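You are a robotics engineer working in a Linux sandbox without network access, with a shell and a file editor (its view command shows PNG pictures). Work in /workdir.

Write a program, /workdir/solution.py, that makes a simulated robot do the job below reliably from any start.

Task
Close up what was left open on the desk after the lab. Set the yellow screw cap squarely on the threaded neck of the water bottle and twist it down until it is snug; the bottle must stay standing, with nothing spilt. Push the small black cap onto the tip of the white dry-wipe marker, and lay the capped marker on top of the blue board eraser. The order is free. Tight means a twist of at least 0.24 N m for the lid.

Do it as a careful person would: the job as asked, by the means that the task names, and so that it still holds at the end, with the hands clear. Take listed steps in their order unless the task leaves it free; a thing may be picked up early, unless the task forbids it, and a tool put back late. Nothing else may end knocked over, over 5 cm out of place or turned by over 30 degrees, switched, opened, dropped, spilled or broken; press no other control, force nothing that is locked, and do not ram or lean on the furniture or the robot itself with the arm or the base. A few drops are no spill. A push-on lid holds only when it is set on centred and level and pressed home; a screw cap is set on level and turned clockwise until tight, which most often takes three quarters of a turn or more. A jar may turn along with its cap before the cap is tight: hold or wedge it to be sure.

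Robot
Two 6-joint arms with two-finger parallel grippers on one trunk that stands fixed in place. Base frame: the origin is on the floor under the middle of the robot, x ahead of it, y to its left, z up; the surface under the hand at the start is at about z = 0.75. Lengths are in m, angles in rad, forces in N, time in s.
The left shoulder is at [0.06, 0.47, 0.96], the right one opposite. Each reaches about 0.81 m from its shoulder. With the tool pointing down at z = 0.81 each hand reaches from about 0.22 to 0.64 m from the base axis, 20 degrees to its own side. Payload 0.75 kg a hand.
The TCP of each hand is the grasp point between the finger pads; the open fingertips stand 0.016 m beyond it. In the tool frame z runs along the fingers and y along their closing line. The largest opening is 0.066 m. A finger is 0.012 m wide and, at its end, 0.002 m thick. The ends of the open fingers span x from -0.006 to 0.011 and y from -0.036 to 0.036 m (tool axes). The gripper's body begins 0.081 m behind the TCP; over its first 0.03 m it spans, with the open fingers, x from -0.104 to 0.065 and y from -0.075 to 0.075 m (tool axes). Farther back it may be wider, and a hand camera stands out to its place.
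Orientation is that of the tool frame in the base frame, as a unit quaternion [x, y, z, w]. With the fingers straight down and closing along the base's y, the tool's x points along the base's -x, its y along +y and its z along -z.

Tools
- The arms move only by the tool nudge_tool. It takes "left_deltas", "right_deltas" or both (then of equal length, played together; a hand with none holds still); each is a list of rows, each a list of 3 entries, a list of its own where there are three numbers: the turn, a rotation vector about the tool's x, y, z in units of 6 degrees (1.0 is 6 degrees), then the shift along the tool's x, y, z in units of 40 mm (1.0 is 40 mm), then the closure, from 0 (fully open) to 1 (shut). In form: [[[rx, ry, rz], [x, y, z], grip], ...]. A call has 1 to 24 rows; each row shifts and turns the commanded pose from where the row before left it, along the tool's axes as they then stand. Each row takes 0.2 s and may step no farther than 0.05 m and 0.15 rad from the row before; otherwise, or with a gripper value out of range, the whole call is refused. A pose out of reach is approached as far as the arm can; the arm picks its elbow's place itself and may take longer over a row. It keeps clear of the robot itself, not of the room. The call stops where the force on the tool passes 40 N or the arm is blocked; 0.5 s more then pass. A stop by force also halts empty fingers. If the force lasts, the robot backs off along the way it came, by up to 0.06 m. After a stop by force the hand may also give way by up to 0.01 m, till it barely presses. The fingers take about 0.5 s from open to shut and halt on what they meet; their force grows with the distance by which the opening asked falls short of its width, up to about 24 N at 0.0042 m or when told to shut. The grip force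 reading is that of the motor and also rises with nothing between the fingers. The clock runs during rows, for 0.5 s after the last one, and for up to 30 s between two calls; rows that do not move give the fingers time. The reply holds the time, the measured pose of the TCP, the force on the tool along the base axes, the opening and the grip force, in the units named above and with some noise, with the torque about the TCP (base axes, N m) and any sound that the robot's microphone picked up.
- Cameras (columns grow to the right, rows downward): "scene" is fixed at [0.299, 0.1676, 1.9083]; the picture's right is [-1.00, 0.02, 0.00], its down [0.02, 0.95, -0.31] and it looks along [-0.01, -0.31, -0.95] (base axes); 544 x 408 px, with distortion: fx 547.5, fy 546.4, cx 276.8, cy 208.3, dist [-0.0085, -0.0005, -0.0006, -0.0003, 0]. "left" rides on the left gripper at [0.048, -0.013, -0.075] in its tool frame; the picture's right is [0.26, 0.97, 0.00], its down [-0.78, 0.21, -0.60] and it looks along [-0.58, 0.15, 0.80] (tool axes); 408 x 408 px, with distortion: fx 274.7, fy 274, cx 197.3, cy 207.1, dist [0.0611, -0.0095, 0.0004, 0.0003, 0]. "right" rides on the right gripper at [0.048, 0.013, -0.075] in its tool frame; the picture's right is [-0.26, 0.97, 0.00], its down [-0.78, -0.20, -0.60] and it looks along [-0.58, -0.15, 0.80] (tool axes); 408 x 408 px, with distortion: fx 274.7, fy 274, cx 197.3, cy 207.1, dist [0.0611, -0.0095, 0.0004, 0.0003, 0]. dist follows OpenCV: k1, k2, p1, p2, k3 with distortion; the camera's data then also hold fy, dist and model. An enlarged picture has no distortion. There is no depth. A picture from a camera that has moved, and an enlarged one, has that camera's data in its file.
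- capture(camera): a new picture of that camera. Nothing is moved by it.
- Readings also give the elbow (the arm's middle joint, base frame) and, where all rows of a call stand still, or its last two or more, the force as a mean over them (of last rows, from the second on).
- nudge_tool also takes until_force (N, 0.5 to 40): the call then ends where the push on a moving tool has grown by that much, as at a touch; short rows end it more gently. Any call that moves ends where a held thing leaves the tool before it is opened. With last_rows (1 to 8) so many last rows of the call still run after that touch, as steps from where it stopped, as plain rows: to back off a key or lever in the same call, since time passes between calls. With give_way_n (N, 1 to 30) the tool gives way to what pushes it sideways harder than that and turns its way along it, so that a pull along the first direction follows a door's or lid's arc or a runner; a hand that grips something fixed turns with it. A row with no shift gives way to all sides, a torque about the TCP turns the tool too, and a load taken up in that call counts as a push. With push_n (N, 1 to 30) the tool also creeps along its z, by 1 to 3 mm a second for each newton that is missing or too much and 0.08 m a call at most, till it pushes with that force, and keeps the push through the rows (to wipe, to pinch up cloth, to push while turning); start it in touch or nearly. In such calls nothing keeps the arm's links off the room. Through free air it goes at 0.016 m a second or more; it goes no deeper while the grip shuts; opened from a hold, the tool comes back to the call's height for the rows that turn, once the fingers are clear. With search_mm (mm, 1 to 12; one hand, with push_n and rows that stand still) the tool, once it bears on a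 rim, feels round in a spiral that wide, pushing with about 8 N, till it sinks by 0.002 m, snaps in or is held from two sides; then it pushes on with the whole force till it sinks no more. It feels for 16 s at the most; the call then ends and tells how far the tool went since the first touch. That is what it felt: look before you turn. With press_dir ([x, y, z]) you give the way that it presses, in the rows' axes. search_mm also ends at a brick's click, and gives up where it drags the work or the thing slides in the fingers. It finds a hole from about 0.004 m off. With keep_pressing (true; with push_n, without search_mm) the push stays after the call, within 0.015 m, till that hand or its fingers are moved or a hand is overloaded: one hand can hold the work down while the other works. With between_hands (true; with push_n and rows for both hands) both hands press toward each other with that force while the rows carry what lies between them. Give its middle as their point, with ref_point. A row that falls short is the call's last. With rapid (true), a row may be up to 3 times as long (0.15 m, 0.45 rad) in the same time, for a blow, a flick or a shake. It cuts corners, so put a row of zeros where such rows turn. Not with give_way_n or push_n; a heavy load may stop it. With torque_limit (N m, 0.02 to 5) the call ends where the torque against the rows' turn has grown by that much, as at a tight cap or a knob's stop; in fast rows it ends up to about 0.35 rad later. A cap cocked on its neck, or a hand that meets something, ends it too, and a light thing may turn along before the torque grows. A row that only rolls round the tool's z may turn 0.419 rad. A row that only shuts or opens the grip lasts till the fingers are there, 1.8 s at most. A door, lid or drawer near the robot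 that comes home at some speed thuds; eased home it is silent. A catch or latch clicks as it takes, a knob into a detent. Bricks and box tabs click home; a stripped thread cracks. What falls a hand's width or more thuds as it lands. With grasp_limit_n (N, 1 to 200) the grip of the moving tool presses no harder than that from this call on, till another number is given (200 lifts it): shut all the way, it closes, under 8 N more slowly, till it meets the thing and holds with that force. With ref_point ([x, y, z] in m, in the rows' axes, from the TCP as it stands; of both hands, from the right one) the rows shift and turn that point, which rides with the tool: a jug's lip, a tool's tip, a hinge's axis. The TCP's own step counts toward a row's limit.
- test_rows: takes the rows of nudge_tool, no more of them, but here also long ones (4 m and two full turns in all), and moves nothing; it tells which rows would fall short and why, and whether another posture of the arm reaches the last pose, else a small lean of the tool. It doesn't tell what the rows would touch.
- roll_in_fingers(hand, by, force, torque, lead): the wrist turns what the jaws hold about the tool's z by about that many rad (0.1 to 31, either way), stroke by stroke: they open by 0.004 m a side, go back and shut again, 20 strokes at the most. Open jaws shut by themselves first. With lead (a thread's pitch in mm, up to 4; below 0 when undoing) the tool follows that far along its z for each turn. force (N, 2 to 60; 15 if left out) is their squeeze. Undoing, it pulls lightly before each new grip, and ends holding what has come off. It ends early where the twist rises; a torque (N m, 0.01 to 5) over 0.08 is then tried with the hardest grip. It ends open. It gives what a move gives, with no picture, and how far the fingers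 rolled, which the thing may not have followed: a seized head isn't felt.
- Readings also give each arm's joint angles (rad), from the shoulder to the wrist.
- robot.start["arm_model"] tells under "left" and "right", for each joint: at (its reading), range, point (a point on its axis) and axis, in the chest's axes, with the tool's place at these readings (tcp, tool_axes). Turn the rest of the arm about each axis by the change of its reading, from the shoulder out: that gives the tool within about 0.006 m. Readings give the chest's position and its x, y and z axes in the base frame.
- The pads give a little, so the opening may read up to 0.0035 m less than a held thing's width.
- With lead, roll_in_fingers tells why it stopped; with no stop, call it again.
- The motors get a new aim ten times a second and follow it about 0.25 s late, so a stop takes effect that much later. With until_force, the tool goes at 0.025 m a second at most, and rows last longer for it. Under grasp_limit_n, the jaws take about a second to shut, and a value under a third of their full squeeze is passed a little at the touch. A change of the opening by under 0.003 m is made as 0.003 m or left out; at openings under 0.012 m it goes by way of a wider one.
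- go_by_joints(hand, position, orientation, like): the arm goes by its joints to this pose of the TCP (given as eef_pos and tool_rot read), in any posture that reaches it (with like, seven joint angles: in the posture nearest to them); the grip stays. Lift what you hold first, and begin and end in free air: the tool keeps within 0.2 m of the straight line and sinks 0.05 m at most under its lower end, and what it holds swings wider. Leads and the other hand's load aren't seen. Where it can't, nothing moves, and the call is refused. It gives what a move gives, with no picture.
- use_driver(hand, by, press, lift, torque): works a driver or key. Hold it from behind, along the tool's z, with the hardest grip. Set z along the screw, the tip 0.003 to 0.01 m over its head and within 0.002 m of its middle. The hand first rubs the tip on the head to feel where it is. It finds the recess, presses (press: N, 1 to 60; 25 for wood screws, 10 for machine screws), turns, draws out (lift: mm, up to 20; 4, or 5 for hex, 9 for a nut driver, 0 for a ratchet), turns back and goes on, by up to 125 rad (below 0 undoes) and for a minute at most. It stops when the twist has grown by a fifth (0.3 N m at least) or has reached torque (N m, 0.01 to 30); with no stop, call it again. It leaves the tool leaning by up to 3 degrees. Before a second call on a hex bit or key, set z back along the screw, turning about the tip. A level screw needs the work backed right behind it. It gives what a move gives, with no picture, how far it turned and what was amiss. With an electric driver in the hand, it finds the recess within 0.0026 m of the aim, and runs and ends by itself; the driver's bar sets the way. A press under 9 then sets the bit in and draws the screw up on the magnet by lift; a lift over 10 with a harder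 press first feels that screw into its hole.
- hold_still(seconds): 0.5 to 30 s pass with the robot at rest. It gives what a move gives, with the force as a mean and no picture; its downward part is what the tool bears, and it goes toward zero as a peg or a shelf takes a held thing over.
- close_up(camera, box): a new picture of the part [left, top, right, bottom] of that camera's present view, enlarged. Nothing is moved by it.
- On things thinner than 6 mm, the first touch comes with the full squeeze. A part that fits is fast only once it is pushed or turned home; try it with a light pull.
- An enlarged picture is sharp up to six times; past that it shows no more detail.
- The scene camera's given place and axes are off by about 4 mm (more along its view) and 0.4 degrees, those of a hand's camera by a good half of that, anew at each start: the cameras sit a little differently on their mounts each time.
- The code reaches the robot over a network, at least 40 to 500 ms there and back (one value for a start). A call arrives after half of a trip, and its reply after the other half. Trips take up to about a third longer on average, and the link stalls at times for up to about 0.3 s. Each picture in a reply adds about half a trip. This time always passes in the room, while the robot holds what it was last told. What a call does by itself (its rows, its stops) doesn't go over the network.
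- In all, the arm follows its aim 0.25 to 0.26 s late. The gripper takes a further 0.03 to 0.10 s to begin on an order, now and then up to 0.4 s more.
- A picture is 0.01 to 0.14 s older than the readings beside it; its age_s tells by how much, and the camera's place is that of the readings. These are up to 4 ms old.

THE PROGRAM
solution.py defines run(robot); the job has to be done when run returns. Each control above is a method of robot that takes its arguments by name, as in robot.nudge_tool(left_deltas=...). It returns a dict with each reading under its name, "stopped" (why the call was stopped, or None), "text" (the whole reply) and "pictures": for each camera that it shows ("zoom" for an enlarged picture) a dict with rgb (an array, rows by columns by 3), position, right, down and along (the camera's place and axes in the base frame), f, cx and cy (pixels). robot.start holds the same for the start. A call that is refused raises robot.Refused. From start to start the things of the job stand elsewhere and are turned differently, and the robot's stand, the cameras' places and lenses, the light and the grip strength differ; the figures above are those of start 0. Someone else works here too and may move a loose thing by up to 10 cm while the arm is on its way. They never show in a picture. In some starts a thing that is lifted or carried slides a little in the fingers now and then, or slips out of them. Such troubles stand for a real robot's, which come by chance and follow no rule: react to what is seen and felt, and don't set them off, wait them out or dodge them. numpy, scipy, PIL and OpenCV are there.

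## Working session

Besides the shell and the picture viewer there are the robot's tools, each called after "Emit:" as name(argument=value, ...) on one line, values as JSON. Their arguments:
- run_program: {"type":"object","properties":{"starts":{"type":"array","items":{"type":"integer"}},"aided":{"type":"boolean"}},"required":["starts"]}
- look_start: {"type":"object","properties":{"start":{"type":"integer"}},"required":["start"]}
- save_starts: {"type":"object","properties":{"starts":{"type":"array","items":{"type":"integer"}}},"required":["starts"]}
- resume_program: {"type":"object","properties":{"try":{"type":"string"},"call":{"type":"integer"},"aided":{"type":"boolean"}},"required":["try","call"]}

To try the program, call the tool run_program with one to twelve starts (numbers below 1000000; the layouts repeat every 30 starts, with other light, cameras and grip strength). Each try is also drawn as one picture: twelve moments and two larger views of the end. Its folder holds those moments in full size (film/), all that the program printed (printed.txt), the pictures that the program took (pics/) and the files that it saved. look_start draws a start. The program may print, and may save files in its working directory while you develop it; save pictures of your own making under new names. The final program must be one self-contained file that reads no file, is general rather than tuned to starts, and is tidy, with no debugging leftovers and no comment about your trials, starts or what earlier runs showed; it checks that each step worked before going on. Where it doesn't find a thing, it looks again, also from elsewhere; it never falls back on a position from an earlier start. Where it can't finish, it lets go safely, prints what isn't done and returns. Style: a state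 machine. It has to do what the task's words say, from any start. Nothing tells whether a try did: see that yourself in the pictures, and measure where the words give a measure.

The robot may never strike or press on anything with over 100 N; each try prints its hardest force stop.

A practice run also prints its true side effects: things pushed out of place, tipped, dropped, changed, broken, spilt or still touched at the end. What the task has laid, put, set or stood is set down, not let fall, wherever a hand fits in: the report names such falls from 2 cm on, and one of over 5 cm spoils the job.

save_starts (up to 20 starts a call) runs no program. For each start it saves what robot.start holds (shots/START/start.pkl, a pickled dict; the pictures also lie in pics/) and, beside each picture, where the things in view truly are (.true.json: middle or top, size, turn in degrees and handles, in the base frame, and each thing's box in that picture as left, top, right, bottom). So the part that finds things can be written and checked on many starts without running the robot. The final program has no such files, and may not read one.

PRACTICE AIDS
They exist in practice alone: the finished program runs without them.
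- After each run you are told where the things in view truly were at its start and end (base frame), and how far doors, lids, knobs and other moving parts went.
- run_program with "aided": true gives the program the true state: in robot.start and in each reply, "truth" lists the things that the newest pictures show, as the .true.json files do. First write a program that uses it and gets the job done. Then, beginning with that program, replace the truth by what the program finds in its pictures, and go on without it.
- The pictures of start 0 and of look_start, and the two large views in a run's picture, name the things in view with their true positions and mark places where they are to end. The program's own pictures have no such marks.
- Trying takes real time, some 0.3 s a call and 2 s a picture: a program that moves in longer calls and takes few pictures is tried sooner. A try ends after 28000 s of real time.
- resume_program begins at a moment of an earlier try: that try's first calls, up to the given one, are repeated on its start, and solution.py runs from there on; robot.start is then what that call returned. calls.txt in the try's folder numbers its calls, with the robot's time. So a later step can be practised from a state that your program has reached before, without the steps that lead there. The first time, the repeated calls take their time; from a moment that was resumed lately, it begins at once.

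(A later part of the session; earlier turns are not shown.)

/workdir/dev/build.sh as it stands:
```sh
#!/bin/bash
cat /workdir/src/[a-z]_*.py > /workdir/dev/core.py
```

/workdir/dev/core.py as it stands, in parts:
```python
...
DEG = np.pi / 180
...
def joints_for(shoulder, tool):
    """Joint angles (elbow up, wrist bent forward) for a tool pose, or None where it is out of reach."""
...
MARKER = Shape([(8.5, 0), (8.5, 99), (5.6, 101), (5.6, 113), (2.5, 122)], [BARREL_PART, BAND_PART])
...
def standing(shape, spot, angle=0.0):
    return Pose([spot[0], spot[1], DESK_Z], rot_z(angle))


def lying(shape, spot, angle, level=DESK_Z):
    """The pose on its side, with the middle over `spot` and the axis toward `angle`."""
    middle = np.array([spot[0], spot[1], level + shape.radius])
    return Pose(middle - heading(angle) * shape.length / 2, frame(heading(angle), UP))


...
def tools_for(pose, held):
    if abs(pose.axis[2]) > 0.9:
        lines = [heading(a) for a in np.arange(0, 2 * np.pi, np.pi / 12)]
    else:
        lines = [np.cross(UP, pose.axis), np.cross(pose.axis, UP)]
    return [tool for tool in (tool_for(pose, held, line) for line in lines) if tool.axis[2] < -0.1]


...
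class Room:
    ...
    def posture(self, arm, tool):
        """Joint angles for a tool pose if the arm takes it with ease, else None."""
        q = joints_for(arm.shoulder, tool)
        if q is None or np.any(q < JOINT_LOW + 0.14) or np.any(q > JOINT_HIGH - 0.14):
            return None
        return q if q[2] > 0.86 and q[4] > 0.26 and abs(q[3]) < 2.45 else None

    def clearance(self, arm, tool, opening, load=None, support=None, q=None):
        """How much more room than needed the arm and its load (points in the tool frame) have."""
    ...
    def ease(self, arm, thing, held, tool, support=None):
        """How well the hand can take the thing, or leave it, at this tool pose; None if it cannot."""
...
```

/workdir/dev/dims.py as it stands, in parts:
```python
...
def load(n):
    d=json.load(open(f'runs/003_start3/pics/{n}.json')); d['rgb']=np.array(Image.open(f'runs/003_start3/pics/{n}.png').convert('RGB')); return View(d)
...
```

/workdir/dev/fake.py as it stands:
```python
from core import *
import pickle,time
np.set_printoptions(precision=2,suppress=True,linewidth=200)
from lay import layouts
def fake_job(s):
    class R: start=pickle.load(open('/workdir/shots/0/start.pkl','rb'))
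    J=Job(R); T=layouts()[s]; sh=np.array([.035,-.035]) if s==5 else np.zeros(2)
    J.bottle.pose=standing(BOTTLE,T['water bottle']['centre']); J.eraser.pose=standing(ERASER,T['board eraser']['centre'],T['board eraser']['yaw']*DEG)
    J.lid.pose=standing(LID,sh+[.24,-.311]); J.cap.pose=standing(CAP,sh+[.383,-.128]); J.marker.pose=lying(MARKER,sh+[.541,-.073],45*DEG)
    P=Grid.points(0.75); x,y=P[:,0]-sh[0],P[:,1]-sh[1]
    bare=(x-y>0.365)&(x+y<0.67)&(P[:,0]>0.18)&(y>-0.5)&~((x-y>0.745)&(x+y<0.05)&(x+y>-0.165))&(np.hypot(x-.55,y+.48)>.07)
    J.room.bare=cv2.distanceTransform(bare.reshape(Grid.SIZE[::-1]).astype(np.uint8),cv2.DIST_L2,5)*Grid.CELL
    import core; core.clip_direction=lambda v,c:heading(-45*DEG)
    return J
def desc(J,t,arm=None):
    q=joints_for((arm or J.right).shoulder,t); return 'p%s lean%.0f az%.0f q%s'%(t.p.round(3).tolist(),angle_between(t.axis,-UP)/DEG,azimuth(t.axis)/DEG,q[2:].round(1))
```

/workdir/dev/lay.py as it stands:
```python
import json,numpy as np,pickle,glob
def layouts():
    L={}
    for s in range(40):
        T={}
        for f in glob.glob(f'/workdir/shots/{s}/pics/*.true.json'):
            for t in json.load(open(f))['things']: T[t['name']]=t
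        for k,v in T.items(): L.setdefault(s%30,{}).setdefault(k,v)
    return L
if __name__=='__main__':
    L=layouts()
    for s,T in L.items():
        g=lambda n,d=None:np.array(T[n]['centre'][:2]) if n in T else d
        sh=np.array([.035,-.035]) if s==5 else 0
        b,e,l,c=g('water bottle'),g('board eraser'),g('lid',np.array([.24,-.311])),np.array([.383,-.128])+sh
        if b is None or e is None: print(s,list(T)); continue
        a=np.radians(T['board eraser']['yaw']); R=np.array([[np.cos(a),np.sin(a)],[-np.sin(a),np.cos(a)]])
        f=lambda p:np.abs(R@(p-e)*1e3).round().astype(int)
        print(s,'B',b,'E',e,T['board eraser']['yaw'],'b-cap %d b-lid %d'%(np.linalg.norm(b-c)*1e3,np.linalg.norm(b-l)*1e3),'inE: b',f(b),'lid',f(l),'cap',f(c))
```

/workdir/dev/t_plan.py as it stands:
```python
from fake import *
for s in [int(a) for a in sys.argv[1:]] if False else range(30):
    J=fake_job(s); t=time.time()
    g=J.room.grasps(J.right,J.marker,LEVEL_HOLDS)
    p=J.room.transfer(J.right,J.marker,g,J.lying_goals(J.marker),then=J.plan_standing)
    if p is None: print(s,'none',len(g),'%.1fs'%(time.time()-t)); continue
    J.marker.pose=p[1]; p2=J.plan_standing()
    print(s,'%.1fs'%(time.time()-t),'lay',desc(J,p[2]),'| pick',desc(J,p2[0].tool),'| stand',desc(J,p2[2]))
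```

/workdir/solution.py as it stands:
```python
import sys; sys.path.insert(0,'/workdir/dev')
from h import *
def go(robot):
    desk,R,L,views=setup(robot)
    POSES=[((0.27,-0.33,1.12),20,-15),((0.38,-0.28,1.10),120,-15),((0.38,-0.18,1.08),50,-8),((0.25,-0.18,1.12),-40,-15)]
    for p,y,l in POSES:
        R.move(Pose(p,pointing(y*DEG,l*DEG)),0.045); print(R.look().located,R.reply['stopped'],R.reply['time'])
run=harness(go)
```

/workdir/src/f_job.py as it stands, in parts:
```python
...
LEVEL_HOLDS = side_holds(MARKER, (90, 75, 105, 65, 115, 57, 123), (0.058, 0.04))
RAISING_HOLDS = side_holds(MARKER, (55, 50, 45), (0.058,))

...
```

```bash
cd /workdir; sed -i 's/RAISING_HOLDS = side_holds(MARKER, (55, 50, 45), (0.058,))/RAISING_HOLDS = side_holds(MARKER, (-135, -130, -125), (0.058,))/' src/f_job.py; bash dev/build.sh; cd dev; cat > t_p2.py <<'E'
from fake import *
J=fake_job(0); R=J.right
for spot in [(0.46,-0.2),(0.42,-0.25),(0.5,-0.2)]:
  for a in range(0,360,30):
    J.marker.pose=lying(MARKER,spot,a*DEG)
    out=[]
    for held in RAISING_HOLDS:
        for t in tools_for(J.marker.pose,held):
            out.append((desc(J,t) if joints_for(R.shoulder,t) is not None else None,J.room.posture(R,t) is not None,round(J.room.clearance(R,t,0.033),4),J.room.ease(R,J.marker,held,t)))
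    print(spot,a,out[0],[o[3] for o in out])
for spot in [(0.46,-0.2),(0.42,-0.25),(0.5,-0.2)]:
    g=standing(MARKER,spot)
    for held in RAISING_HOLDS:
        print(spot,[None if (e:=J.room.ease(R,J.marker,held,t)) is None else round(e,1) for t in tools_for(g,held)])
E
python3 t_p2.py
```

```text
(0.46, -0.2) 0 (None, False, -1.0, None) [None, None, None]
(0.46, -0.2) 30 (None, False, -1.0, None) [None, None, None]
(0.46, -0.2) 60 (None, False, -1.0, None) [None, None, None]
(0.46, -0.2) 90 ('p[0.46, -0.192, 0.764] lean45 az-90 q[ 0.8 -0.5  1.8 -0.7]', False, -1.0, None) [None, None, None]
(0.46, -0.2) 120 ('p[0.456, -0.193, 0.764] lean45 az-60 q[ 1.3 -0.7  1.3 -0.9]', True, np.float64(0.0048), np.float64(1.938528111776724)) [np.float64(1.938528111776724), np.float64(2.1528026100651902), np.float64(2.476140706912378)]
(0.46, -0.2) 150 ('p[0.453, -0.196, 0.764] lean45 az-30 q[ 1.7 -1.1  0.9 -0.9]', True, np.float64(0.0024), np.float64(1.7834535966117453)) [np.float64(1.7834535966117453), np.float64(2.054869248446187), np.float64(2.3498951159344066)]
(0.46, -0.2) 180 ('p[0.452, -0.2, 0.764] lean45 az-0 q[ 2.  -1.7  0.6 -0.7]', True, np.float64(-0.0171), None) [None, None, np.float64(1.3999372005354298)]
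(0.46, -0.2) 210 ('p[0.453, -0.204, 0.764] lean45 az30 q[ 2.2 -2.9  0.4 -0.1]', False, -1.0, None) [None, None, None]
(0.46, -0.2) 240 ('p[0.456, -0.207, 0.764] lean45 az60 q[2.1 2.  0.5 0.6]', True, np.float64(-0.0158), None) [None, None, None]
(0.46, -0.2) 270 ('p[0.46, -0.208, 0.764] lean45 az90 q[1.8 1.2 0.8 0.9]', True, np.float64(0.005), np.float64(2.651565819155376)) [np.float64(2.651565819155376), np.float64(2.659545078785235), np.float64(2.6688359463932705)]
(0.46, -0.2) 300 ('p[0.464, -0.207, 0.764] lean45 az120 q[1.4 0.8 1.2 0.9]', True, np.float64(0.005), np.float64(2.6911258124892368)) [np.float64(2.6911258124892368), np.float64(2.6961818595509155), np.float64(2.701588358152615)]
(0.46, -0.2) 330 ('p[0.467, -0.204, 0.764] lean45 az150 q[0.9 0.6 1.7 0.8]', False, -1.0, None) [None, np.float64(2.628114498710272), np.float64(2.7107936879060426)]
(0.42, -0.25) 0 ('p[0.428, -0.25, 0.764] lean45 az180 q[1.  0.3 1.8 0.4]', True, np.float64(0.005), None) [None, np.float64(2.7626979665441467), np.float64(2.765175705018787)]
(0.42, -0.25) 30 ('p[0.427, -0.246, 0.764] lean45 az-150 q[0.9 0.  1.9 0. ]', False, -1.0, None) [None, None, np.float64(2.7983754316326666)]
(0.42, -0.25) 60 ('p[0.424, -0.243, 0.764] lean45 az-120 q[ 1.  -0.3  1.8 -0.3]', False, -1.0, None) [None, np.float64(2.6594785128249807), np.float64(2.7682199054312546)]
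(0.42, -0.25) 90 ('p[0.42, -0.242, 0.764] lean45 az-90 q[ 1.3 -0.5  1.5 -0.6]', True, np.float64(-0.0045), None) [None, None, np.float64(1.9924765853647526)]
(0.42, -0.25) 120 ('p[0.416, -0.243, 0.764] lean45 az-60 q[ 1.6 -0.8  1.2 -0.7]', True, np.float64(-0.0097), None) [None, None, np.float64(1.8238062170136458)]
(0.42, -0.25) 150 ('p[0.413, -0.246, 0.764] lean45 az-30 q[ 2.  -1.2  0.8 -0.7]', True, np.float64(-0.0181), None) [None, None, np.float64(1.6998774785003956)]
(0.42, -0.25) 180 ('p[0.412, -0.25, 0.764] lean45 az-0 q[ 2.3 -2.   0.6 -0.5]', True, np.float64(-0.0168), None) [None, None, np.float64(1.341628868730368)]
(0.42, -0.25) 210 ('p[0.413, -0.254, 0.764] lean45 az30 q[ 2.4 -3.1  0.5 -0. ]', False, -1.0, None) [None, None, None]
(0.42, -0.25) 240 ('p[0.416, -0.257, 0.764] lean45 az60 q[2.3 2.1 0.6 0.4]', True, np.float64(-0.0415), None) [None, None, None]
(0.42, -0.25) 270 ('p[0.42, -0.258, 0.764] lean45 az90 q[2.  1.3 0.8 0.7]', True, np.float64(-0.0025), None) [None, None, None]
(0.42, -0.25) 300 ('p[0.424, -0.257, 0.764] lean45 az120 q[1.7 0.8 1.2 0.7]', True, np.float64(0.005), np.float64(2.6958818157621875)) [np.float64(2.6958818157621875), np.float64(2.6997858353314337), np.float64(2.7041283100187448)]
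(0.42, -0.25) 330 ('p[0.427, -0.254, 0.764] lean45 az150 q[1.3 0.5 1.5 0.6]', True, np.float64(0.005), np.float64(2.7278149381739207)) [np.float64(2.7278149381739207), np.float64(2.7313024113669946), np.float64(2.734732824309732)]
(0.5, -0.2) 0 (None, False, -1.0, None) [None, None, None]
(0.5, -0.2) 30 (None, False, -1.0, None) [None, None, None]
(0.5, -0.2) 60 (None, False, -1.0, None) [None, None, None]
(0.5, -0.2) 90 (None, False, -1.0, None) [None, None, None]
(0.5, -0.2) 120 ('p[0.496, -0.193, 0.764] lean45 az-60 q[ 1.1 -0.8  1.4 -1. ]', True, np.float64(0.005), np.float64(2.695158086818892)) [np.float64(2.695158086818892), np.float64(2.700710501133402), np.float64(2.7063999536572148)]
(0.5, -0.2) 150 ('p[0.493, -0.196, 0.764] lean45 az-30 q[ 1.6 -1.1  0.9 -1. ]', True, np.float64(-0.0132), None) [None, None, None]
(0.5, -0.2) 180 ('p[0.492, -0.2, 0.764] lean45 az-0 q[ 1.9 -1.7  0.5 -0.9]', True, np.float64(0.005), np.float64(1.7103344929523099)) [np.float64(1.7103344929523099), np.float64(2.290869751863266), np.float64(2.3663843024589784)]
(0.5, -0.2) 210 ('p[0.493, -0.204, 0.764] lean45 az30 q[ 2.  -3.   0.3 -0.1]', False, -1.0, None) [None, None, None]
(0.5, -0.2) 240 ('p[0.496, -0.207, 0.764] lean45 az60 q[1.9 1.8 0.5 0.8]', True, np.float64(0.005), np.float64(1.6298886568755468)) [np.float64(1.6298886568755468), np.float64(2.0786787764401975), np.float64(2.320871434083434)]
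(0.5, -0.2) 270 ('p[0.5, -0.208, 0.764] lean45 az90 q[1.6 1.1 0.9 1. ]', True, np.float64(0.005), np.float64(2.658034219149822)) [np.float64(2.658034219149822), np.float64(2.6661542616618052), np.float64(2.6751677242163434)]
(0.5, -0.2) 300 ('p[0.504, -0.207, 0.764] lean45 az120 q[1.2 0.8 1.3 1. ]', True, np.float64(0.005), np.float64(2.6923899244078013)) [np.float64(2.6923899244078013), np.float64(2.6979666289531083), np.float64(2.7037451606176766)]
(0.5, -0.2) 330 ('p[0.507, -0.204, 0.764] lean45 az150 q[0.3 0.6 1.9 0.9]', False, -1.0, None) [None, None, None]
(0.46, -0.2) [None, np.float64(2.6), np.float64(2.7), np.float64(2.6), np.float64(2.6), np.float64(2.6), np.float64(2.4), np.float64(2.2), None, None, np.float64(1.4), np.float64(2.5), np.float64(2.6), np.float64(2.6), np.float64(2.7), np.float64(2.7), None, None, None, None, None, None, None, None]
(0.46, -0.2) [None, None, np.float64(2.6), np.float64(2.6), np.float64(2.6), np.float64(2.6), np.float64(2.5), np.float64(2.3), None, None, None, np.float64(2.3), np.float64(2.6), np.float64(2.6), np.float64(2.6), np.float64(2.7), None, None, None, None, None, None, None, None]
(0.46, -0.2) [None, None, np.float64(2.2), np.float64(2.2), np.float64(2.2), np.float64(2.4), np.float64(2.5), np.float64(2.4), None, None, None, np.float64(1.9), np.float64(2.6), np.float64(2.6), np.float64(2.6), np.float64(2.7), None, None, None, None, None, None, None, None]
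(0.42, -0.25) [np.float64(2.7), np.float64(2.7), np.float64(2.7), np.float64(2.6), np.float64(2.6), np.float64(2.6), np.float64(1.6), None, None, None, None, None, None, np.float64(2.4), np.float64(2.7), np.float64(2.7), np.float64(2.7), np.float64(2.7), None, None, None, None, None, np.float64(2.7)]
(0.42, -0.25) [np.float64(2.7), np.float64(2.7), np.float64(2.6), np.float64(2.6), np.float64(2.6), np.float64(2.6), np.float64(1.5), None, None, None, None, None, None, np.float64(2.4), np.float64(2.6), np.float64(2.7), np.float64(2.7), np.float64(2.7), None, None, None, None, None, None]
(0.42, -0.25) [np.float64(2.5), np.float64(2.6), np.float64(2.5), np.float64(2.6), np.float64(2.6), np.float64(2.4), np.float64(1.5), None, None, None, None, None, None, np.float64(2.4), np.float64(2.6), np.float64(2.7), np.float64(2.7), None, None, None, None, None, None, None]
(0.5, -0.2) [None, None, np.float64(2.7), np.float64(2.7), np.float64(2.6), np.float64(2.6), np.float64(2.4), np.float64(2.1), None, None, np.float64(2.3), np.float64(2.6), np.float64(2.6), np.float64(2.7), np.float64(2.7), None, None, None, None, None, None, None, None, None]
(0.5, -0.2) [None, None, np.float64(2.7), np.float64(2.6), np.float64(2.6), np.float64(2.6), np.float64(2.4), np.float64(2.2), None, None, np.float64(2.2), np.float64(2.6), np.float64(2.6), np.float64(2.6), np.float64(2.7), None, None, None, None, None, None, None, None, None]
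(0.5, -0.2) [None, None, np.float64(2.6), np.float64(2.6), np.float64(2.6), np.float64(2.6), np.float64(2.5), np.float64(2.3), None, None, np.float64(1.7), np.float64(2.6), np.float64(2.6), np.float64(2.6), np.float64(2.6), None, None, None, None, None, None, None, None, None]
```

```bash
cd /workdir/dev; timeout 550 python3 t_plan.py
```

```text
0 0.3s lay p[0.513, -0.219, 0.766] lean33 az112 q[1.3 0.6 1.1 1.1] | pick p[0.506, -0.202, 0.766] lean35 az-68 q[ 1.1 -0.6  1.4 -1. ] | stand p[0.512, -0.214, 0.818] lean55 az120 q[ 1.1  0.9  1.5 -2.2]
1 0.2s lay p[0.561, -0.283, 0.766] lean33 az112 q[1.1 0.6 1.3 1.1] | pick p[0.553, -0.265, 0.765] lean40 az-68 q[ 1.1 -0.7  1.3 -1.1] | stand p[0.553, -0.282, 0.818] lean50 az-60 q[ 1.2 -0.9  1.3  2.1]
2 0.4s lay p[0.369, -0.245, 0.766] lean33 az135 q[1.8 0.6 1.  0.7] | pick p[0.343, -0.219, 0.765] lean40 az-45 q[ 1.9 -0.8  1.  -0.7] | stand p[0.327, -0.219, 0.818] lean50 az-45 q[ 1.9 -0.9  1.2  2.5]
3 0.3s lay p[0.561, -0.299, 0.766] lean33 az112 q[1.1 0.6 1.3 1.1] | pick p[0.553, -0.281, 0.765] lean40 az-68 q[ 1.1 -0.7  1.3 -1.1] | stand p[0.538, -0.298, 0.818] lean50 az-75 q[ 1.1 -0.8  1.5  2.2]
4 0.3s lay p[0.513, -0.219, 0.766] lean33 az112 q[1.3 0.6 1.1 1.1] | pick p[0.506, -0.202, 0.766] lean35 az-68 q[ 1.1 -0.6  1.4 -1. ] | stand p[0.512, -0.214, 0.818] lean55 az120 q[ 1.1  0.9  1.5 -2.2]
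5 0.2s lay p[0.544, -0.234, 0.767] lean25 az112 q[1.1 0.5 1.2 1.3] | pick p[0.538, -0.218, 0.766] lean35 az-68 q[ 1.  -0.6  1.4 -1.1] | stand p[0.526, -0.247, 0.818] lean55 az105 q[ 1.3  1.   1.3 -2.2]
6 0.3s lay p[0.485, -0.137, 0.766] lean33 az135 q[0.9 0.6 1.4 1.1] | pick p[0.471, -0.123, 0.766] lean35 az-45 q[ 1.1 -0.7  1.2 -1.2] | stand p[0.48, -0.15, 0.818] lean55 az120 q[ 1.2  1.   1.4 -2.1]
7 0.2s lay p[0.533, -0.329, 0.766] lean33 az135 q[1.  0.4 1.5 0.8] | pick p[0.519, -0.315, 0.766] lean35 az-45 q[ 1.7 -0.9  0.8 -1.2] | stand p[0.518, -0.316, 0.818] lean55 az-30 q[ 1.9 -1.5  0.9  2.3]
8 0.6s lay p[0.385, -0.277, 0.766] lean33 az135 q[1.8 0.6 1.1 0.7] | pick p[0.359, -0.251, 0.765] lean40 az-45 q[ 2.  -0.9  0.9 -0.7] | stand p[0.327, -0.235, 0.818] lean50 az-45 q[ 2.  -0.9  1.2  2.5]
9 none 0 0.0s
10 none 2 0.1s
11 0.5s lay p[0.288, -0.22, 0.766] lean33 az68 q[2.5 2.3 0.4 0.4] | pick p[0.302, -0.186, 0.766] lean35 az-113 q[ 1.5 -0.1  1.5 -0.2] | stand p[0.284, -0.201, 0.818] lean55 az-90 q[ 1.5 -0.4  1.8  2.8]
12 0.2s lay p[0.533, -0.329, 0.766] lean33 az135 q[1.  0.4 1.5 0.8] | pick p[0.519, -0.315, 0.766] lean35 az-45 q[ 1.7 -0.9  0.8 -1.2] | stand p[0.552, -0.298, 0.818] lean55 az-60 q[ 1.3 -1.   1.3  2.1]
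13 0.2s lay p[0.501, -0.169, 0.766] lean33 az135 q[0.9 0.5 1.4 1. ] | pick p[0.487, -0.155, 0.765] lean40 az-45 q[ 1.2 -0.8  1.2 -1.1] | stand p[0.479, -0.15, 0.818] lean50 az120 q[ 1.2  0.9  1.3 -2.1]
14 0.6s lay p[0.568, -0.3, 0.766] lean33 az112 q[1.  0.6 1.3 1.1] | pick p[0.553, -0.265, 0.764] lean45 az-68 q[ 1.  -0.8  1.4 -1. ] | stand p[0.505, -0.187, 0.819] lean45 az-60 q[ 1.  -0.7  1.5  2.1]
15 0.2s lay p[0.517, -0.329, 0.766] lean33 az135 q[1.2 0.4 1.4 0.8] | pick p[0.503, -0.315, 0.766] lean35 az-45 q[ 1.7 -0.9  0.8 -1.1] | stand p[0.502, -0.316, 0.818] lean55 az-30 q[ 2.  -1.5  0.9  2.4]
16 none 2 0.4s
17 0.3s lay p[0.513, -0.219, 0.766] lean33 az112 q[1.3 0.6 1.1 1.1] | pick p[0.506, -0.202, 0.766] lean35 az-68 q[ 1.1 -0.6  1.4 -1. ] | stand p[0.512, -0.214, 0.818] lean55 az120 q[ 1.1  0.9  1.5 -2.2]
18 0.2s lay p[0.561, -0.283, 0.766] lean33 az112 q[1.1 0.6 1.3 1.1] | pick p[0.554, -0.266, 0.766] lean35 az-68 q[ 1.1 -0.6  1.3 -1.1] | stand p[0.536, -0.25, 0.818] lean55 az-60 q[ 1.2 -0.9  1.4  2.1]
19 0.2s lay p[0.517, -0.329, 0.766] lean33 az135 q[1.2 0.4 1.4 0.8] | pick p[0.503, -0.315, 0.766] lean35 az-45 q[ 1.7 -0.9  0.8 -1.1] | stand p[0.502, -0.316, 0.818] lean55 az-30 q[ 2.  -1.5  0.9  2.4]
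20 1.6s lay p[0.268, -0.212, 0.766] lean33 az-90 q[ 1.8 -0.3  1.2 -0.3] | pick p[0.268, -0.232, 0.764] lean45 az90 q[2.5 1.9 0.7 0.2] | stand p[0.27, -0.23, 0.819] lean45 az105 q[ 2.4  1.3  0.8 -2.5]
21 0.2s lay p[0.545, -0.235, 0.766] lean33 az112 q[1.1 0.6 1.2 1.2] | pick p[0.538, -0.218, 0.766] lean35 az-68 q[ 1.  -0.6  1.4 -1.1] | stand p[0.487, -0.171, 0.818] lean55 az-45 q[ 1.3 -1.   1.3  2.1]
22 0.2s lay p[0.545, -0.235, 0.766] lean33 az112 q[1.1 0.6 1.2 1.2] | pick p[0.538, -0.218, 0.766] lean35 az-68 q[ 1.  -0.6  1.4 -1.1] | stand p[0.526, -0.231, 0.818] lean55 az105 q[ 1.3  1.   1.3 -2.1]
23 0.3s lay p[0.545, -0.267, 0.766] lean33 az112 q[1.2 0.6 1.2 1.1] | pick p[0.537, -0.249, 0.765] lean40 az-68 q[ 1.1 -0.7  1.3 -1. ] | stand p[0.542, -0.262, 0.818] lean50 az105 q[ 1.2  0.9  1.3 -2.1]
24 0.5s lay p[0.544, -0.244, 0.766] lean33 az-67 q[ 1.1 -0.6  1.3 -1.1] | pick p[0.559, -0.279, 0.765] lean40 az113 q[1.  0.7 1.4 1.1] | stand p[0.487, -0.171, 0.818] lean50 az-45 q[ 1.3 -0.9  1.3  2.1]
25 0.3s lay p[0.513, -0.219, 0.766] lean33 az112 q[1.3 0.6 1.1 1.1] | pick p[0.506, -0.202, 0.766] lean35 az-68 q[ 1.1 -0.6  1.4 -1. ] | stand p[0.512, -0.214, 0.818] lean55 az120 q[ 1.1  0.9  1.5 -2.2]
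26 none 0 0.0s
27 none 0 0.0s
28 0.3s lay p[0.513, -0.219, 0.766] lean33 az112 q[1.3 0.6 1.1 1.1] | pick p[0.506, -0.202, 0.766] lean35 az-68 q[ 1.1 -0.6  1.4 -1. ] | stand p[0.512, -0.214, 0.818] lean55 az120 q[ 1.1  0.9  1.5 -2.2]
29 0.3s lay p[0.485, -0.137, 0.766] lean33 az135 q[0.9 0.6 1.4 1.1] | pick p[0.471, -0.123, 0.766] lean35 az-45 q[ 1.1 -0.7  1.2 -1.2] | stand p[0.48, -0.15, 0.818] lean55 az120 q[ 1.2  1.   1.4 -2.1]
```

```bash
cd /workdir; df -h . | tail -1; du -sh runs; cat runs/012_start10/solution.py; cat runs/012_start10/printed.txt | tail -20; head -5 runs/012_start10/calls.txt; python3 - <<'E'
import pickle
log=pickle.load(open('/workdir/runs/012_start10/log.pkl','rb'))
for n,k,r in log[-3:]:
    print(n,{a:(b if a not in('pictures',) else list(b)) for a,b in r.items()})
E
```

```text
/dev/vda        252G  2.0G   80G   3% /
397M	runs
import sys; sys.path.insert(0,'/workdir/dev')
from h import *
def go(robot):
    desk,R,L,views=setup(robot)
    T={t['name']:t for t in robot.start['truth']}
    calibrate(R)
    G=lambda n:Pose([*T[n]['centre'][:2],0.75])
    lid,bottle=G('lid'),G('water bottle')
    R.move(Pose([0.36,-0.15,1.05],pointing(40*DEG)),0.045)
    yb=azimuth(bottle.p-R.shoulder)
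    R.move(Pose(bottle.p+[0,0,0.27],pointing(yb)),0.045)
    bottle=measure(R,NECK,bottle,0.07,search=0.015,tag='neck')
    D=pointing(70*DEG)
    R.move(Pose(lid.p+[0.01,0.01,0.28],D),0.045); R.move(Pose(lid.p+[0,0,0.11],D),0.03)
    lid=measure(R,LID,lid,0.08,search=0.015,tag='lid')
    R.grip(0.05); R.move(Pose(lid.p+[0,0,0.045],D))
    lid=measure(R,LID,lid,0.06,search=0.004,tag='lid')
    goal=Pose(lid.p+[0,0,0.019]-0.0035*D[:,0],D)
    R.move(goal.moved([0,0,0.004]),0.008); settle(R,goal,0.7*MM)
    R.grip(0); show(R,goal,'gripped'); held=R.pose.inverse()@lid; print('held',held.p*1e3,held.axis)
    R.move(goal.moved([0,0,0.03]),0.01)
    S=(0.002,0.002,0.0003,0.02,0.02,1e-4)
    held=R.pose.inverse()@measure(R,LID,R.pose@held,0.06,S,0.004,'held'); print('held',held.p*1e3,held.axis)
    R.move(Pose(lid.p+[0,0,0.27],D),0.03)
    def over(h,yaw,off=(0,0)):
        Rt=pointing(yaw); Rt=swing(Rt@held.axis,UP)@Rt
        return Pose(bottle.p+[off[0]*MM,off[1]*MM,h]-Rt@held.p,Rt)
    y0=yb+160*DEG
    R.move(over(0.24,yb),0.03); R.look(); R.move(over(0.24,y0+8*DEG),0.03)
    for i in range(4):
        R.move(over(0.24,y0+(6-2*i)*DEG)); show(R,None,'free')
    H=lambda:((R.pose@held).p-bottle.p)*1e3
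    def dip(d):
        c=R.command.copy(); lever=-jacobian(R.shoulder,R.q)[2,1]
        c[1]=R.q[1]+d/lever+R.lead[1,1]
        R.play(R.rows_to([(R.command+c)/2,c])+R.still(1))
    for k in range(4):
        R.move(over(0.228,y0),0.01)
        bottle=measure(R,NECK,bottle,0.06,search=0.004,tag='neck',whole=True)
        R.move(over(0.218,y0),0.004); settle(R,over(0.2175,y0),0.45*MM,loose=UP)
        print('hover',H())
        dip(H()[2]*MM-0.211); a=H(); print('    dip',a,R.force); tr(robot,'lid','water bottle')
        if a[2]<212.5: break
    else: return
    def bear(yaw,push,gain=0.6):
        q=R.model.joints(over(H()[2]*MM,yaw),R.q)
        load=jacobian(R.shoulder,q)[:3].T@(-UP*push)/R.STIFFNESS
        c=R.command+gain*(q-R.q)+load-R.load
        c[1]=R.q[1]+R.lead[1,1]+load[1]; c[5]=q[5]; R.load=load
        ok=R.play(R.rows_to([(R.command+c)/2,c])+R.still(2))
        t=robot.capture(camera='scene'); b,l=truth(t,'water bottle'),truth(t,'lid')
        r=R.reply
        print(f'turn {(y0-yaw)/DEG:4.0f} push {push} H',H(),'off',((R.command-R.q)*1e3).round(),'F',R.force,'Tz',r['right_wrist_torque'][2],r['right_width'],
              *( [b['centre'][:2],b['yaw'],b['tilt'],'lid',l['foot_top_z'][0],l['yaw'],l['tilt'],'rel',(b['yaw']-l['yaw'])%360] if b and l else []),r['stopped'],extra(r))
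        return ok
    yaw=y0
    for p in (3,6,9): bear(yaw,p)
    for i in range(10):
        yaw-=20*DEG; bear(yaw,10)
    for p in (14,18,22,22): bear(yaw,p)
    for i in range(24):
        yaw-=5*DEG
        if not bear(yaw,22): break
    for p in (15,8,0): bear(yaw+2*DEG,p)
    R.look((R.pose@held).p,0.07)
    R.grip(0.06); R.move(R.pose.moved([0,0,0.06])); R.look(bottle.p+[0,0,0.205],0.07)
run=harness(go)
1 2.0 s nudge_tool
2 2.2 s close_up
3 2.4 s close_up
4 2.6 s close_up
5 2.9 s close_up
nudge_tool {'stopped': None, 'text': "time: 132.0\nleft_eef_pos: [0.2997, 0.4708, 1.1088]\nleft_tool_rot: [0.0, 1.0, 0.001, -0.004]\nleft_force: [-0.2, 0.6, -0.2]\nleft_mean force: [-0.05, -0.01, 0.19]\nleft_wrist_torque: [0.0, 0.01, -0.01]\nleft_width: 0.066\nleft_finger_force: 0.0\nleft_joint angles: [-0.003, -0.375, 0.0, 1.785, -0.002, 1.74, -0.003]\nleft_elbow: [0.006, 0.4701, 1.2609]\nright_eef_pos: [0.4548, -0.2795, 0.974]\nright_tool_rot: [0.759, 0.648, 0.006, -0.057]\nright_force: [-4.7, -1.3, -0.5]\nright_mean force: [-6.68, -2.72, -1.77]\nright_wrist_torque: [-0.07, 0.03, 0.02]\nright_width: 0.0596\nright_finger_force: 0.1\nright_joint angles: [0.398, 0.307, 0.0, 1.449, 0.115, 1.408, 2.105]\nright_elbow: [0.196, -0.4129, 1.228]\nright joints allow a turn about the tool's z of: [0.873, -5.061]\nchest position: [0.0, -0.0, 0.9598]\nchest axes: [[1.0, 0.0, 0.0], [0.0, 1.0, 0.0], [0.0, 0.0, 1.0]]\nstops so far: 1, the hardest at 40 N", 'time': 132.0, 'left_eef_pos': [0.2997, 0.4708, 1.1088], 'left_tool_rot': [0.0, 1.0, 0.001, -0.004], 'left_force': [-0.2, 0.6, -0.2], 'left_mean force': [-0.05, -0.01, 0.19], 'left_wrist_torque': [0.0, 0.01, -0.01], 'left_width': 0.066, 'left_finger_force': 0.0, 'left_joint angles': [-0.003, -0.375, 0.0, 1.785, -0.002, 1.74, -0.003], 'left_elbow':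 [0.006, 0.4701, 1.2609], 'right_eef_pos': [0.4548, -0.2795, 0.974], 'right_tool_rot': [0.759, 0.648, 0.006, -0.057], 'right_force': [-4.7, -1.3, -0.5], 'right_mean force': [-6.68, -2.72, -1.77], 'right_wrist_torque': [-0.07, 0.03, 0.02], 'right_width': 0.0596, 'right_finger_force': 0.1, 'right_joint angles': [0.398, 0.307, 0.0, 1.449, 0.115, 1.408, 2.105], 'right_elbow': [0.196, -0.4129, 1.228], "right joints allow a turn about the tool's z of": [0.873, -5.061], 'chest position': [0.0, -0.0, 0.9598], 'chest axes': [[1.0, 0.0, 0.0], [0.0, 1.0, 0.0], [0.0, 0.0, 1.0]], 'stops so far': '1, the hardest at 40 N', 'truth': [{'name': 'dry-wipe marker', 'centre': [0.541, -0.073, 0.758], 'size': [0.017, 0.017, 0.122], 'yaw': -45.0, 'tilt': 90, 'foot_top_z': [0.747, 0.77]}, {'name': 'board eraser', 'centre': [0.257, -0.19, 0.764], 'size': [0.11, 0.045, 0.028], 'yaw': 152.0, 'tilt': 0, 'foot_top_z': [0.75, 0.778]}, {'name': 'water bottle', 'centre': [0.456, -0.271, 0.857], 'size': [0.064, 0.064, 0.213], 'yaw': 149.0, 'tilt': 0, 'foot_top_z': [0.75, 0.963]}, {'name': 'lid', 'centre': [0.456, -0.271, 0.96], 'size': [0.032, 0.032, 0.013], 'yaw': 145.0, 'tilt': 0, 'foot_top_z': [0.954, 0.967]}, {'name': 'marker cap', 'centre': [0.383, -0.128, 0.767], 'size': [0.022, 0.019, 0.034], 'yaw': -45.0, 'tilt': 0, 'foot_top_z': [0.75, 0.784]}, {'name': 'phone home key', 'centre': [0.503, -0.433, 0.761], 'handles': [[0.503, -0.433, 0.762]], 'moves': 'slides', 'axis': [0.0, 0.0, -1.0], 'now': -0.0, 'shut_open': [0.0, 0.002]}, {'name': 'kit leaflet', 'centre': [0.386, -0.443, 0.751], 'corners': [[0.406, -0.354, 0.75], [0.296, -0.453, 0.75], [0.366, -0.531, 0.751], [0.476, -0.432, 0.75]], 'top_z': 0.752, 'own_corners': [[0.296, -0.453, 0.75], [0.366, -0.531, 0.751], [0.476, -0.432, 0.75], [0.406, -0.354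, 0.75]], 'lies_open': 1.0}, {'name': 'pen', 'centre': [0.534, -0.489, 0.765], 'size': [0.142, 0.012, 0.01], 'yaw': -42.0, 'tilt': 0, 'foot_top_z': [0.76, 0.771]}, {'name': 'mobile phone', 'centre': [0.55, -0.479, 0.755], 'size': [0.156, 0.076, 0.01], 'yaw': -45.0, 'tilt': 0, 'foot_top_z': [0.75, 0.76]}, {'name': 'microphone mute key', 'centre': [0.264, -0.54, 0.925], 'handles': [[0.264, -0.54, 0.926]], 'moves': 'slides', 'axis': [0.0, 0.0, -1.0], 'now': -0.0, 'shut_open': [0.0, 0.002]}, {'name': 'sticky note leaf', 'centre': [0.718, -0.45, 0.839], 'corners': [[0.753, -0.433, 0.858], [0.729, -0.409, 0.817], [0.678, -0.46, 0.817], [0.702, -0.484, 0.858]], 'top_z': 0.866, 'own_corners': [[0.729, -0.409, 0.817], [0.678, -0.46, 0.817], [0.702, -0.484, 0.866], [0.753, -0.433, 0.866]], 'lies_open': 0.61}, {'name': 'microphone head', 'centre': [0.264, -0.54, 0.87], 'handles': [[0.264, -0.54, 0.895]], 'moves': 'turns', 'axis': [-0.71, -0.71, 0.0], 'pivot': [0.264, -0.54, 0.842], 'now': -0.0, 'shut_open': [0.0, 35.0]}, {'name': 'sticky note', 'centre': [0.728, -0.459, 0.866], 'size': [0.0, 0.072, 0.014], 'yaw': -45.0, 'tilt': 0, 'foot_top_z': [0.859, 0.873]}, {'name': 'top left desk drawer', 'centre': [0.503, -0.165, 0.614], 'handles': [[0.325, 0.014, 0.636]], 'moves': 'slides', 'axis': [-0.71, 0.71, 0.0], 'now': 0.0, 'shut_open': [0.0, 0.4]}, {'name': 'desk microphone', 'centre': [0.264, -0.54, 0.8], 'size': [0.078, 0.078, 0.1], 'yaw': -45.0, 'tilt': 0, 'foot_top_z': [0.75, 0.85]}, {'name': 'microphone cord', 'centre': [0.398, -0.617, 0.781], 'corners': [[0.509, -0.707, 0.802], [0.314, -0.557, 0.767], [0.288, -0.564, 0.856], [0.509, -0.707, 0.802]], 'top_z': 0.856}], 'pictures': []}
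nudge_tool {'stopped': None, 'text': "time: 133.5\nleft_eef_pos: [0.2997, 0.4708, 1.1088]\nleft_tool_rot: [0.0, 1.0, 0.001, -0.004]\nleft_force: [0.2, -0.8, 0.4]\nleft_wrist_torque: [-0.02, -0.03, -0.01]\nleft_width: 0.066\nleft_finger_force: 0.1\nleft_joint angles: [-0.003, -0.375, 0.0, 1.785, -0.002, 1.74, -0.003]\nleft_elbow: [0.006, 0.4701, 1.2609]\nright_eef_pos: [0.4534, -0.2796, 1.0346]\nright_tool_rot: [0.752, 0.656, 0.009, -0.059]\nright_force: [-2.5, -0.5, -10.1]\nright_wrist_torque: [0.07, -0.36, -0.01]\nright_width: 0.0596\nright_finger_force: 0.0\nright_joint angles: [0.396, 0.279, 0.0, 1.286, 0.119, 1.593, 2.105]\nright_elbow: [0.189, -0.4161, 1.232]\nright joints allow a turn about the tool's z of: [0.873, -5.061]\nchest position: [0.0, -0.0, 0.9598]\nchest axes: [[1.0, 0.0, 0.0], [0.0, 1.0, 0.0], [0.0, 0.0, 1.0]]\nstops so far: 1, the hardest at 40 N", 'time': 133.5, 'left_eef_pos': [0.2997, 0.4708, 1.1088], 'left_tool_rot': [0.0, 1.0, 0.001, -0.004], 'left_force': [0.2, -0.8, 0.4], 'left_wrist_torque': [-0.02, -0.03, -0.01], 'left_width': 0.066, 'left_finger_force': 0.1, 'left_joint angles': [-0.003, -0.375, 0.0, 1.785, -0.002, 1.74, -0.003], 'left_elbow': [0.006, 0.4701, 1.2609], 'right_eef_pos': [0.4534, -0.2796, 1.0346], 'right_tool_rot': [0.752, 0.656, 0.009, -0.059], 'right_force': [-2.5, -0.5, -10.1], 'right_wrist_torque': [0.07, -0.36, -0.01], 'right_width': 0.0596, 'right_finger_force': 0.0, 'right_joint angles': [0.396, 0.279, 0.0, 1.286, 0.119, 1.593, 2.105], 'right_elbow': [0.189, -0.4161, 1.232], "right joints allow a turn about the tool's z of": [0.873, -5.061], 'chest position': [0.0, -0.0, 0.9598], 'chest axes': [[1.0, 0.0, 0.0], [0.0, 1.0, 0.0], [0.0, 0.0, 1.0]], 'stops so far': '1, the hardest at 40 N', 'truth': [{'name': 'dry-wipe marker',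 'centre': [0.541, -0.073, 0.758], 'size': [0.017, 0.017, 0.122], 'yaw': -45.0, 'tilt': 90, 'foot_top_z': [0.747, 0.77]}, {'name': 'board eraser', 'centre': [0.257, -0.19, 0.764], 'size': [0.11, 0.045, 0.028], 'yaw': 152.0, 'tilt': 0, 'foot_top_z': [0.75, 0.778]}, {'name': 'water bottle', 'centre': [0.456, -0.271, 0.856], 'size': [0.064, 0.064, 0.213], 'yaw': 149.0, 'tilt': 0, 'foot_top_z': [0.75, 0.963]}, {'name': 'lid', 'centre': [0.456, -0.271, 0.96], 'size': [0.032, 0.032, 0.013], 'yaw': 145.0, 'tilt': 0, 'foot_top_z': [0.954, 0.967]}, {'name': 'marker cap', 'centre': [0.383, -0.128, 0.767], 'size': [0.022, 0.019, 0.034], 'yaw': -45.0, 'tilt': 0, 'foot_top_z': [0.75, 0.784]}, {'name': 'phone home key', 'centre': [0.503, -0.433, 0.761], 'handles': [[0.503, -0.433, 0.762]], 'moves': 'slides', 'axis': [0.0, 0.0, -1.0], 'now': -0.0, 'shut_open': [0.0, 0.002]}, {'name': 'kit leaflet', 'centre': [0.386, -0.443, 0.751], 'corners': [[0.406, -0.354, 0.75], [0.296, -0.453, 0.75], [0.366, -0.531, 0.751], [0.476, -0.432, 0.75]], 'top_z': 0.752, 'own_corners': [[0.296, -0.453, 0.75], [0.366, -0.531, 0.751], [0.476, -0.432, 0.75], [0.406, -0.354, 0.75]], 'lies_open': 1.0}, {'name': 'microphone mute key', 'centre': [0.264, -0.54, 0.925], 'handles': [[0.264, -0.54, 0.926]], 'moves': 'slides', 'axis': [0.0, 0.0, -1.0], 'now': -0.0, 'shut_open': [0.0, 0.002]}, {'name': 'pen', 'centre': [0.534, -0.489, 0.765], 'size': [0.142, 0.012, 0.01], 'yaw': -42.0, 'tilt': 0, 'foot_top_z': [0.76, 0.771]}, {'name': 'mobile phone', 'centre': [0.55, -0.479, 0.755], 'size': [0.156, 0.076, 0.01], 'yaw': -45.0, 'tilt': 0, 'foot_top_z': [0.75, 0.76]}, {'name': 'microphone head', 'centre': [0.264, -0.54, 0.87], 'handles': [[0.264, -0.54, 0.895]], 'moves': 'turns', 'axis': [-0.71, -0.71, 0.0], 'pivot': [0.264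, -0.54, 0.842], 'now': -0.0, 'shut_open': [0.0, 35.0]}, {'name': 'sticky note', 'centre': [0.728, -0.459, 0.866], 'size': [0.0, 0.072, 0.014], 'yaw': -45.0, 'tilt': 0, 'foot_top_z': [0.859, 0.873]}, {'name': 'sticky note leaf', 'centre': [0.718, -0.45, 0.839], 'corners': [[0.753, -0.433, 0.858], [0.729, -0.409, 0.817], [0.678, -0.46, 0.817], [0.702, -0.484, 0.858]], 'top_z': 0.866, 'own_corners': [[0.729, -0.409, 0.817], [0.678, -0.46, 0.817], [0.702, -0.484, 0.866], [0.753, -0.433, 0.866]], 'lies_open': 0.61}, {'name': 'monitor screen', 'centre': [0.565, -0.657, 1.033], 'handles': [[0.556, -0.648, 1.21]], 'moves': 'turns', 'axis': [0.71, 0.71, 0.0], 'pivot': [0.605, -0.697, 1.025], 'now': -0.0, 'shut_open': [0.0, 15.0]}, {'name': 'desk microphone', 'centre': [0.264, -0.54, 0.8], 'size': [0.078, 0.078, 0.1], 'yaw': -45.0, 'tilt': 0, 'foot_top_z': [0.75, 0.85]}, {'name': 'microphone cord', 'centre': [0.398, -0.617, 0.781], 'corners': [[0.509, -0.707, 0.802], [0.314, -0.557, 0.767], [0.288, -0.564, 0.856], [0.509, -0.707, 0.802]], 'top_z': 0.856}], 'pictures': []}
close_up {'stopped': None, 'text': '3.20 times; it has an f, cx and cy of its own', '3.20 times; it has an f, cx and cy of its own': '', 'truth': [{'name': 'dry-wipe marker', 'centre': [0.541, -0.073, 0.758], 'size': [0.017, 0.017, 0.122], 'yaw': -45.0, 'tilt': 90, 'foot_top_z': [0.747, 0.77]}, {'name': 'board eraser', 'centre': [0.257, -0.19, 0.764], 'size': [0.11, 0.045, 0.028], 'yaw': 152.0, 'tilt': 0, 'foot_top_z': [0.75, 0.778]}, {'name': 'water bottle', 'centre': [0.456, -0.271, 0.856], 'size': [0.064, 0.064, 0.213], 'yaw': 149.0, 'tilt': 0, 'foot_top_z': [0.75, 0.963]}, {'name': 'lid', 'centre': [0.456, -0.271, 0.96], 'size': [0.032, 0.032, 0.013], 'yaw': 145.0, 'tilt': 0, 'foot_top_z': [0.954, 0.967]}, {'name':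 'marker cap', 'centre': [0.383, -0.128, 0.767], 'size': [0.022, 0.019, 0.034], 'yaw': -45.0, 'tilt': 0, 'foot_top_z': [0.75, 0.784]}, {'name': 'phone home key', 'centre': [0.503, -0.433, 0.761], 'handles': [[0.503, -0.433, 0.762]], 'moves': 'slides', 'axis': [0.0, 0.0, -1.0], 'now': -0.0, 'shut_open': [0.0, 0.002]}, {'name': 'kit leaflet', 'centre': [0.386, -0.443, 0.751], 'corners': [[0.406, -0.354, 0.75], [0.296, -0.453, 0.75], [0.366, -0.531, 0.751], [0.476, -0.432, 0.75]], 'top_z': 0.752, 'own_corners': [[0.296, -0.453, 0.75], [0.366, -0.531, 0.751], [0.476, -0.432, 0.75], [0.406, -0.354, 0.75]], 'lies_open': 1.0}, {'name': 'microphone mute key', 'centre': [0.264, -0.54, 0.925], 'handles': [[0.264, -0.54, 0.926]], 'moves': 'slides', 'axis': [0.0, 0.0, -1.0], 'now': -0.0, 'shut_open': [0.0, 0.002]}, {'name': 'pen', 'centre': [0.534, -0.489, 0.765], 'size': [0.142, 0.012, 0.01], 'yaw': -42.0, 'tilt': 0, 'foot_top_z': [0.76, 0.771]}, {'name': 'mobile phone', 'centre': [0.55, -0.479, 0.755], 'size': [0.156, 0.076, 0.01], 'yaw': -45.0, 'tilt': 0, 'foot_top_z': [0.75, 0.76]}, {'name': 'microphone head', 'centre': [0.264, -0.54, 0.87], 'handles': [[0.264, -0.54, 0.895]], 'moves': 'turns', 'axis': [-0.71, -0.71, 0.0], 'pivot': [0.264, -0.54, 0.842], 'now': -0.0, 'shut_open': [0.0, 35.0]}, {'name': 'sticky note', 'centre': [0.728, -0.459, 0.866], 'size': [0.0, 0.072, 0.014], 'yaw': -45.0, 'tilt': 0, 'foot_top_z': [0.859, 0.873]}, {'name': 'sticky note leaf', 'centre': [0.718, -0.45, 0.839], 'corners': [[0.753, -0.433, 0.858], [0.729, -0.409, 0.817], [0.678, -0.46, 0.817], [0.702, -0.484, 0.858]], 'top_z': 0.866, 'own_corners': [[0.729, -0.409, 0.817], [0.678, -0.46, 0.817], [0.702, -0.484, 0.866], [0.753, -0.433, 0.866]], 'lies_open': 0.61}, {'name': 'monitor screen', 'centre':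 [0.565, -0.657, 1.033], 'handles': [[0.556, -0.648, 1.21]], 'moves': 'turns', 'axis': [0.71, 0.71, 0.0], 'pivot': [0.605, -0.697, 1.025], 'now': -0.0, 'shut_open': [0.0, 15.0]}, {'name': 'desk microphone', 'centre': [0.264, -0.54, 0.8], 'size': [0.078, 0.078, 0.1], 'yaw': -45.0, 'tilt': 0, 'foot_top_z': [0.75, 0.85]}, {'name': 'microphone cord', 'centre': [0.398, -0.617, 0.781], 'corners': [[0.509, -0.707, 0.802], [0.314, -0.557, 0.767], [0.288, -0.564, 0.856], [0.509, -0.707, 0.802]], 'top_z': 0.856}], 'pictures': ['zoom']}
```

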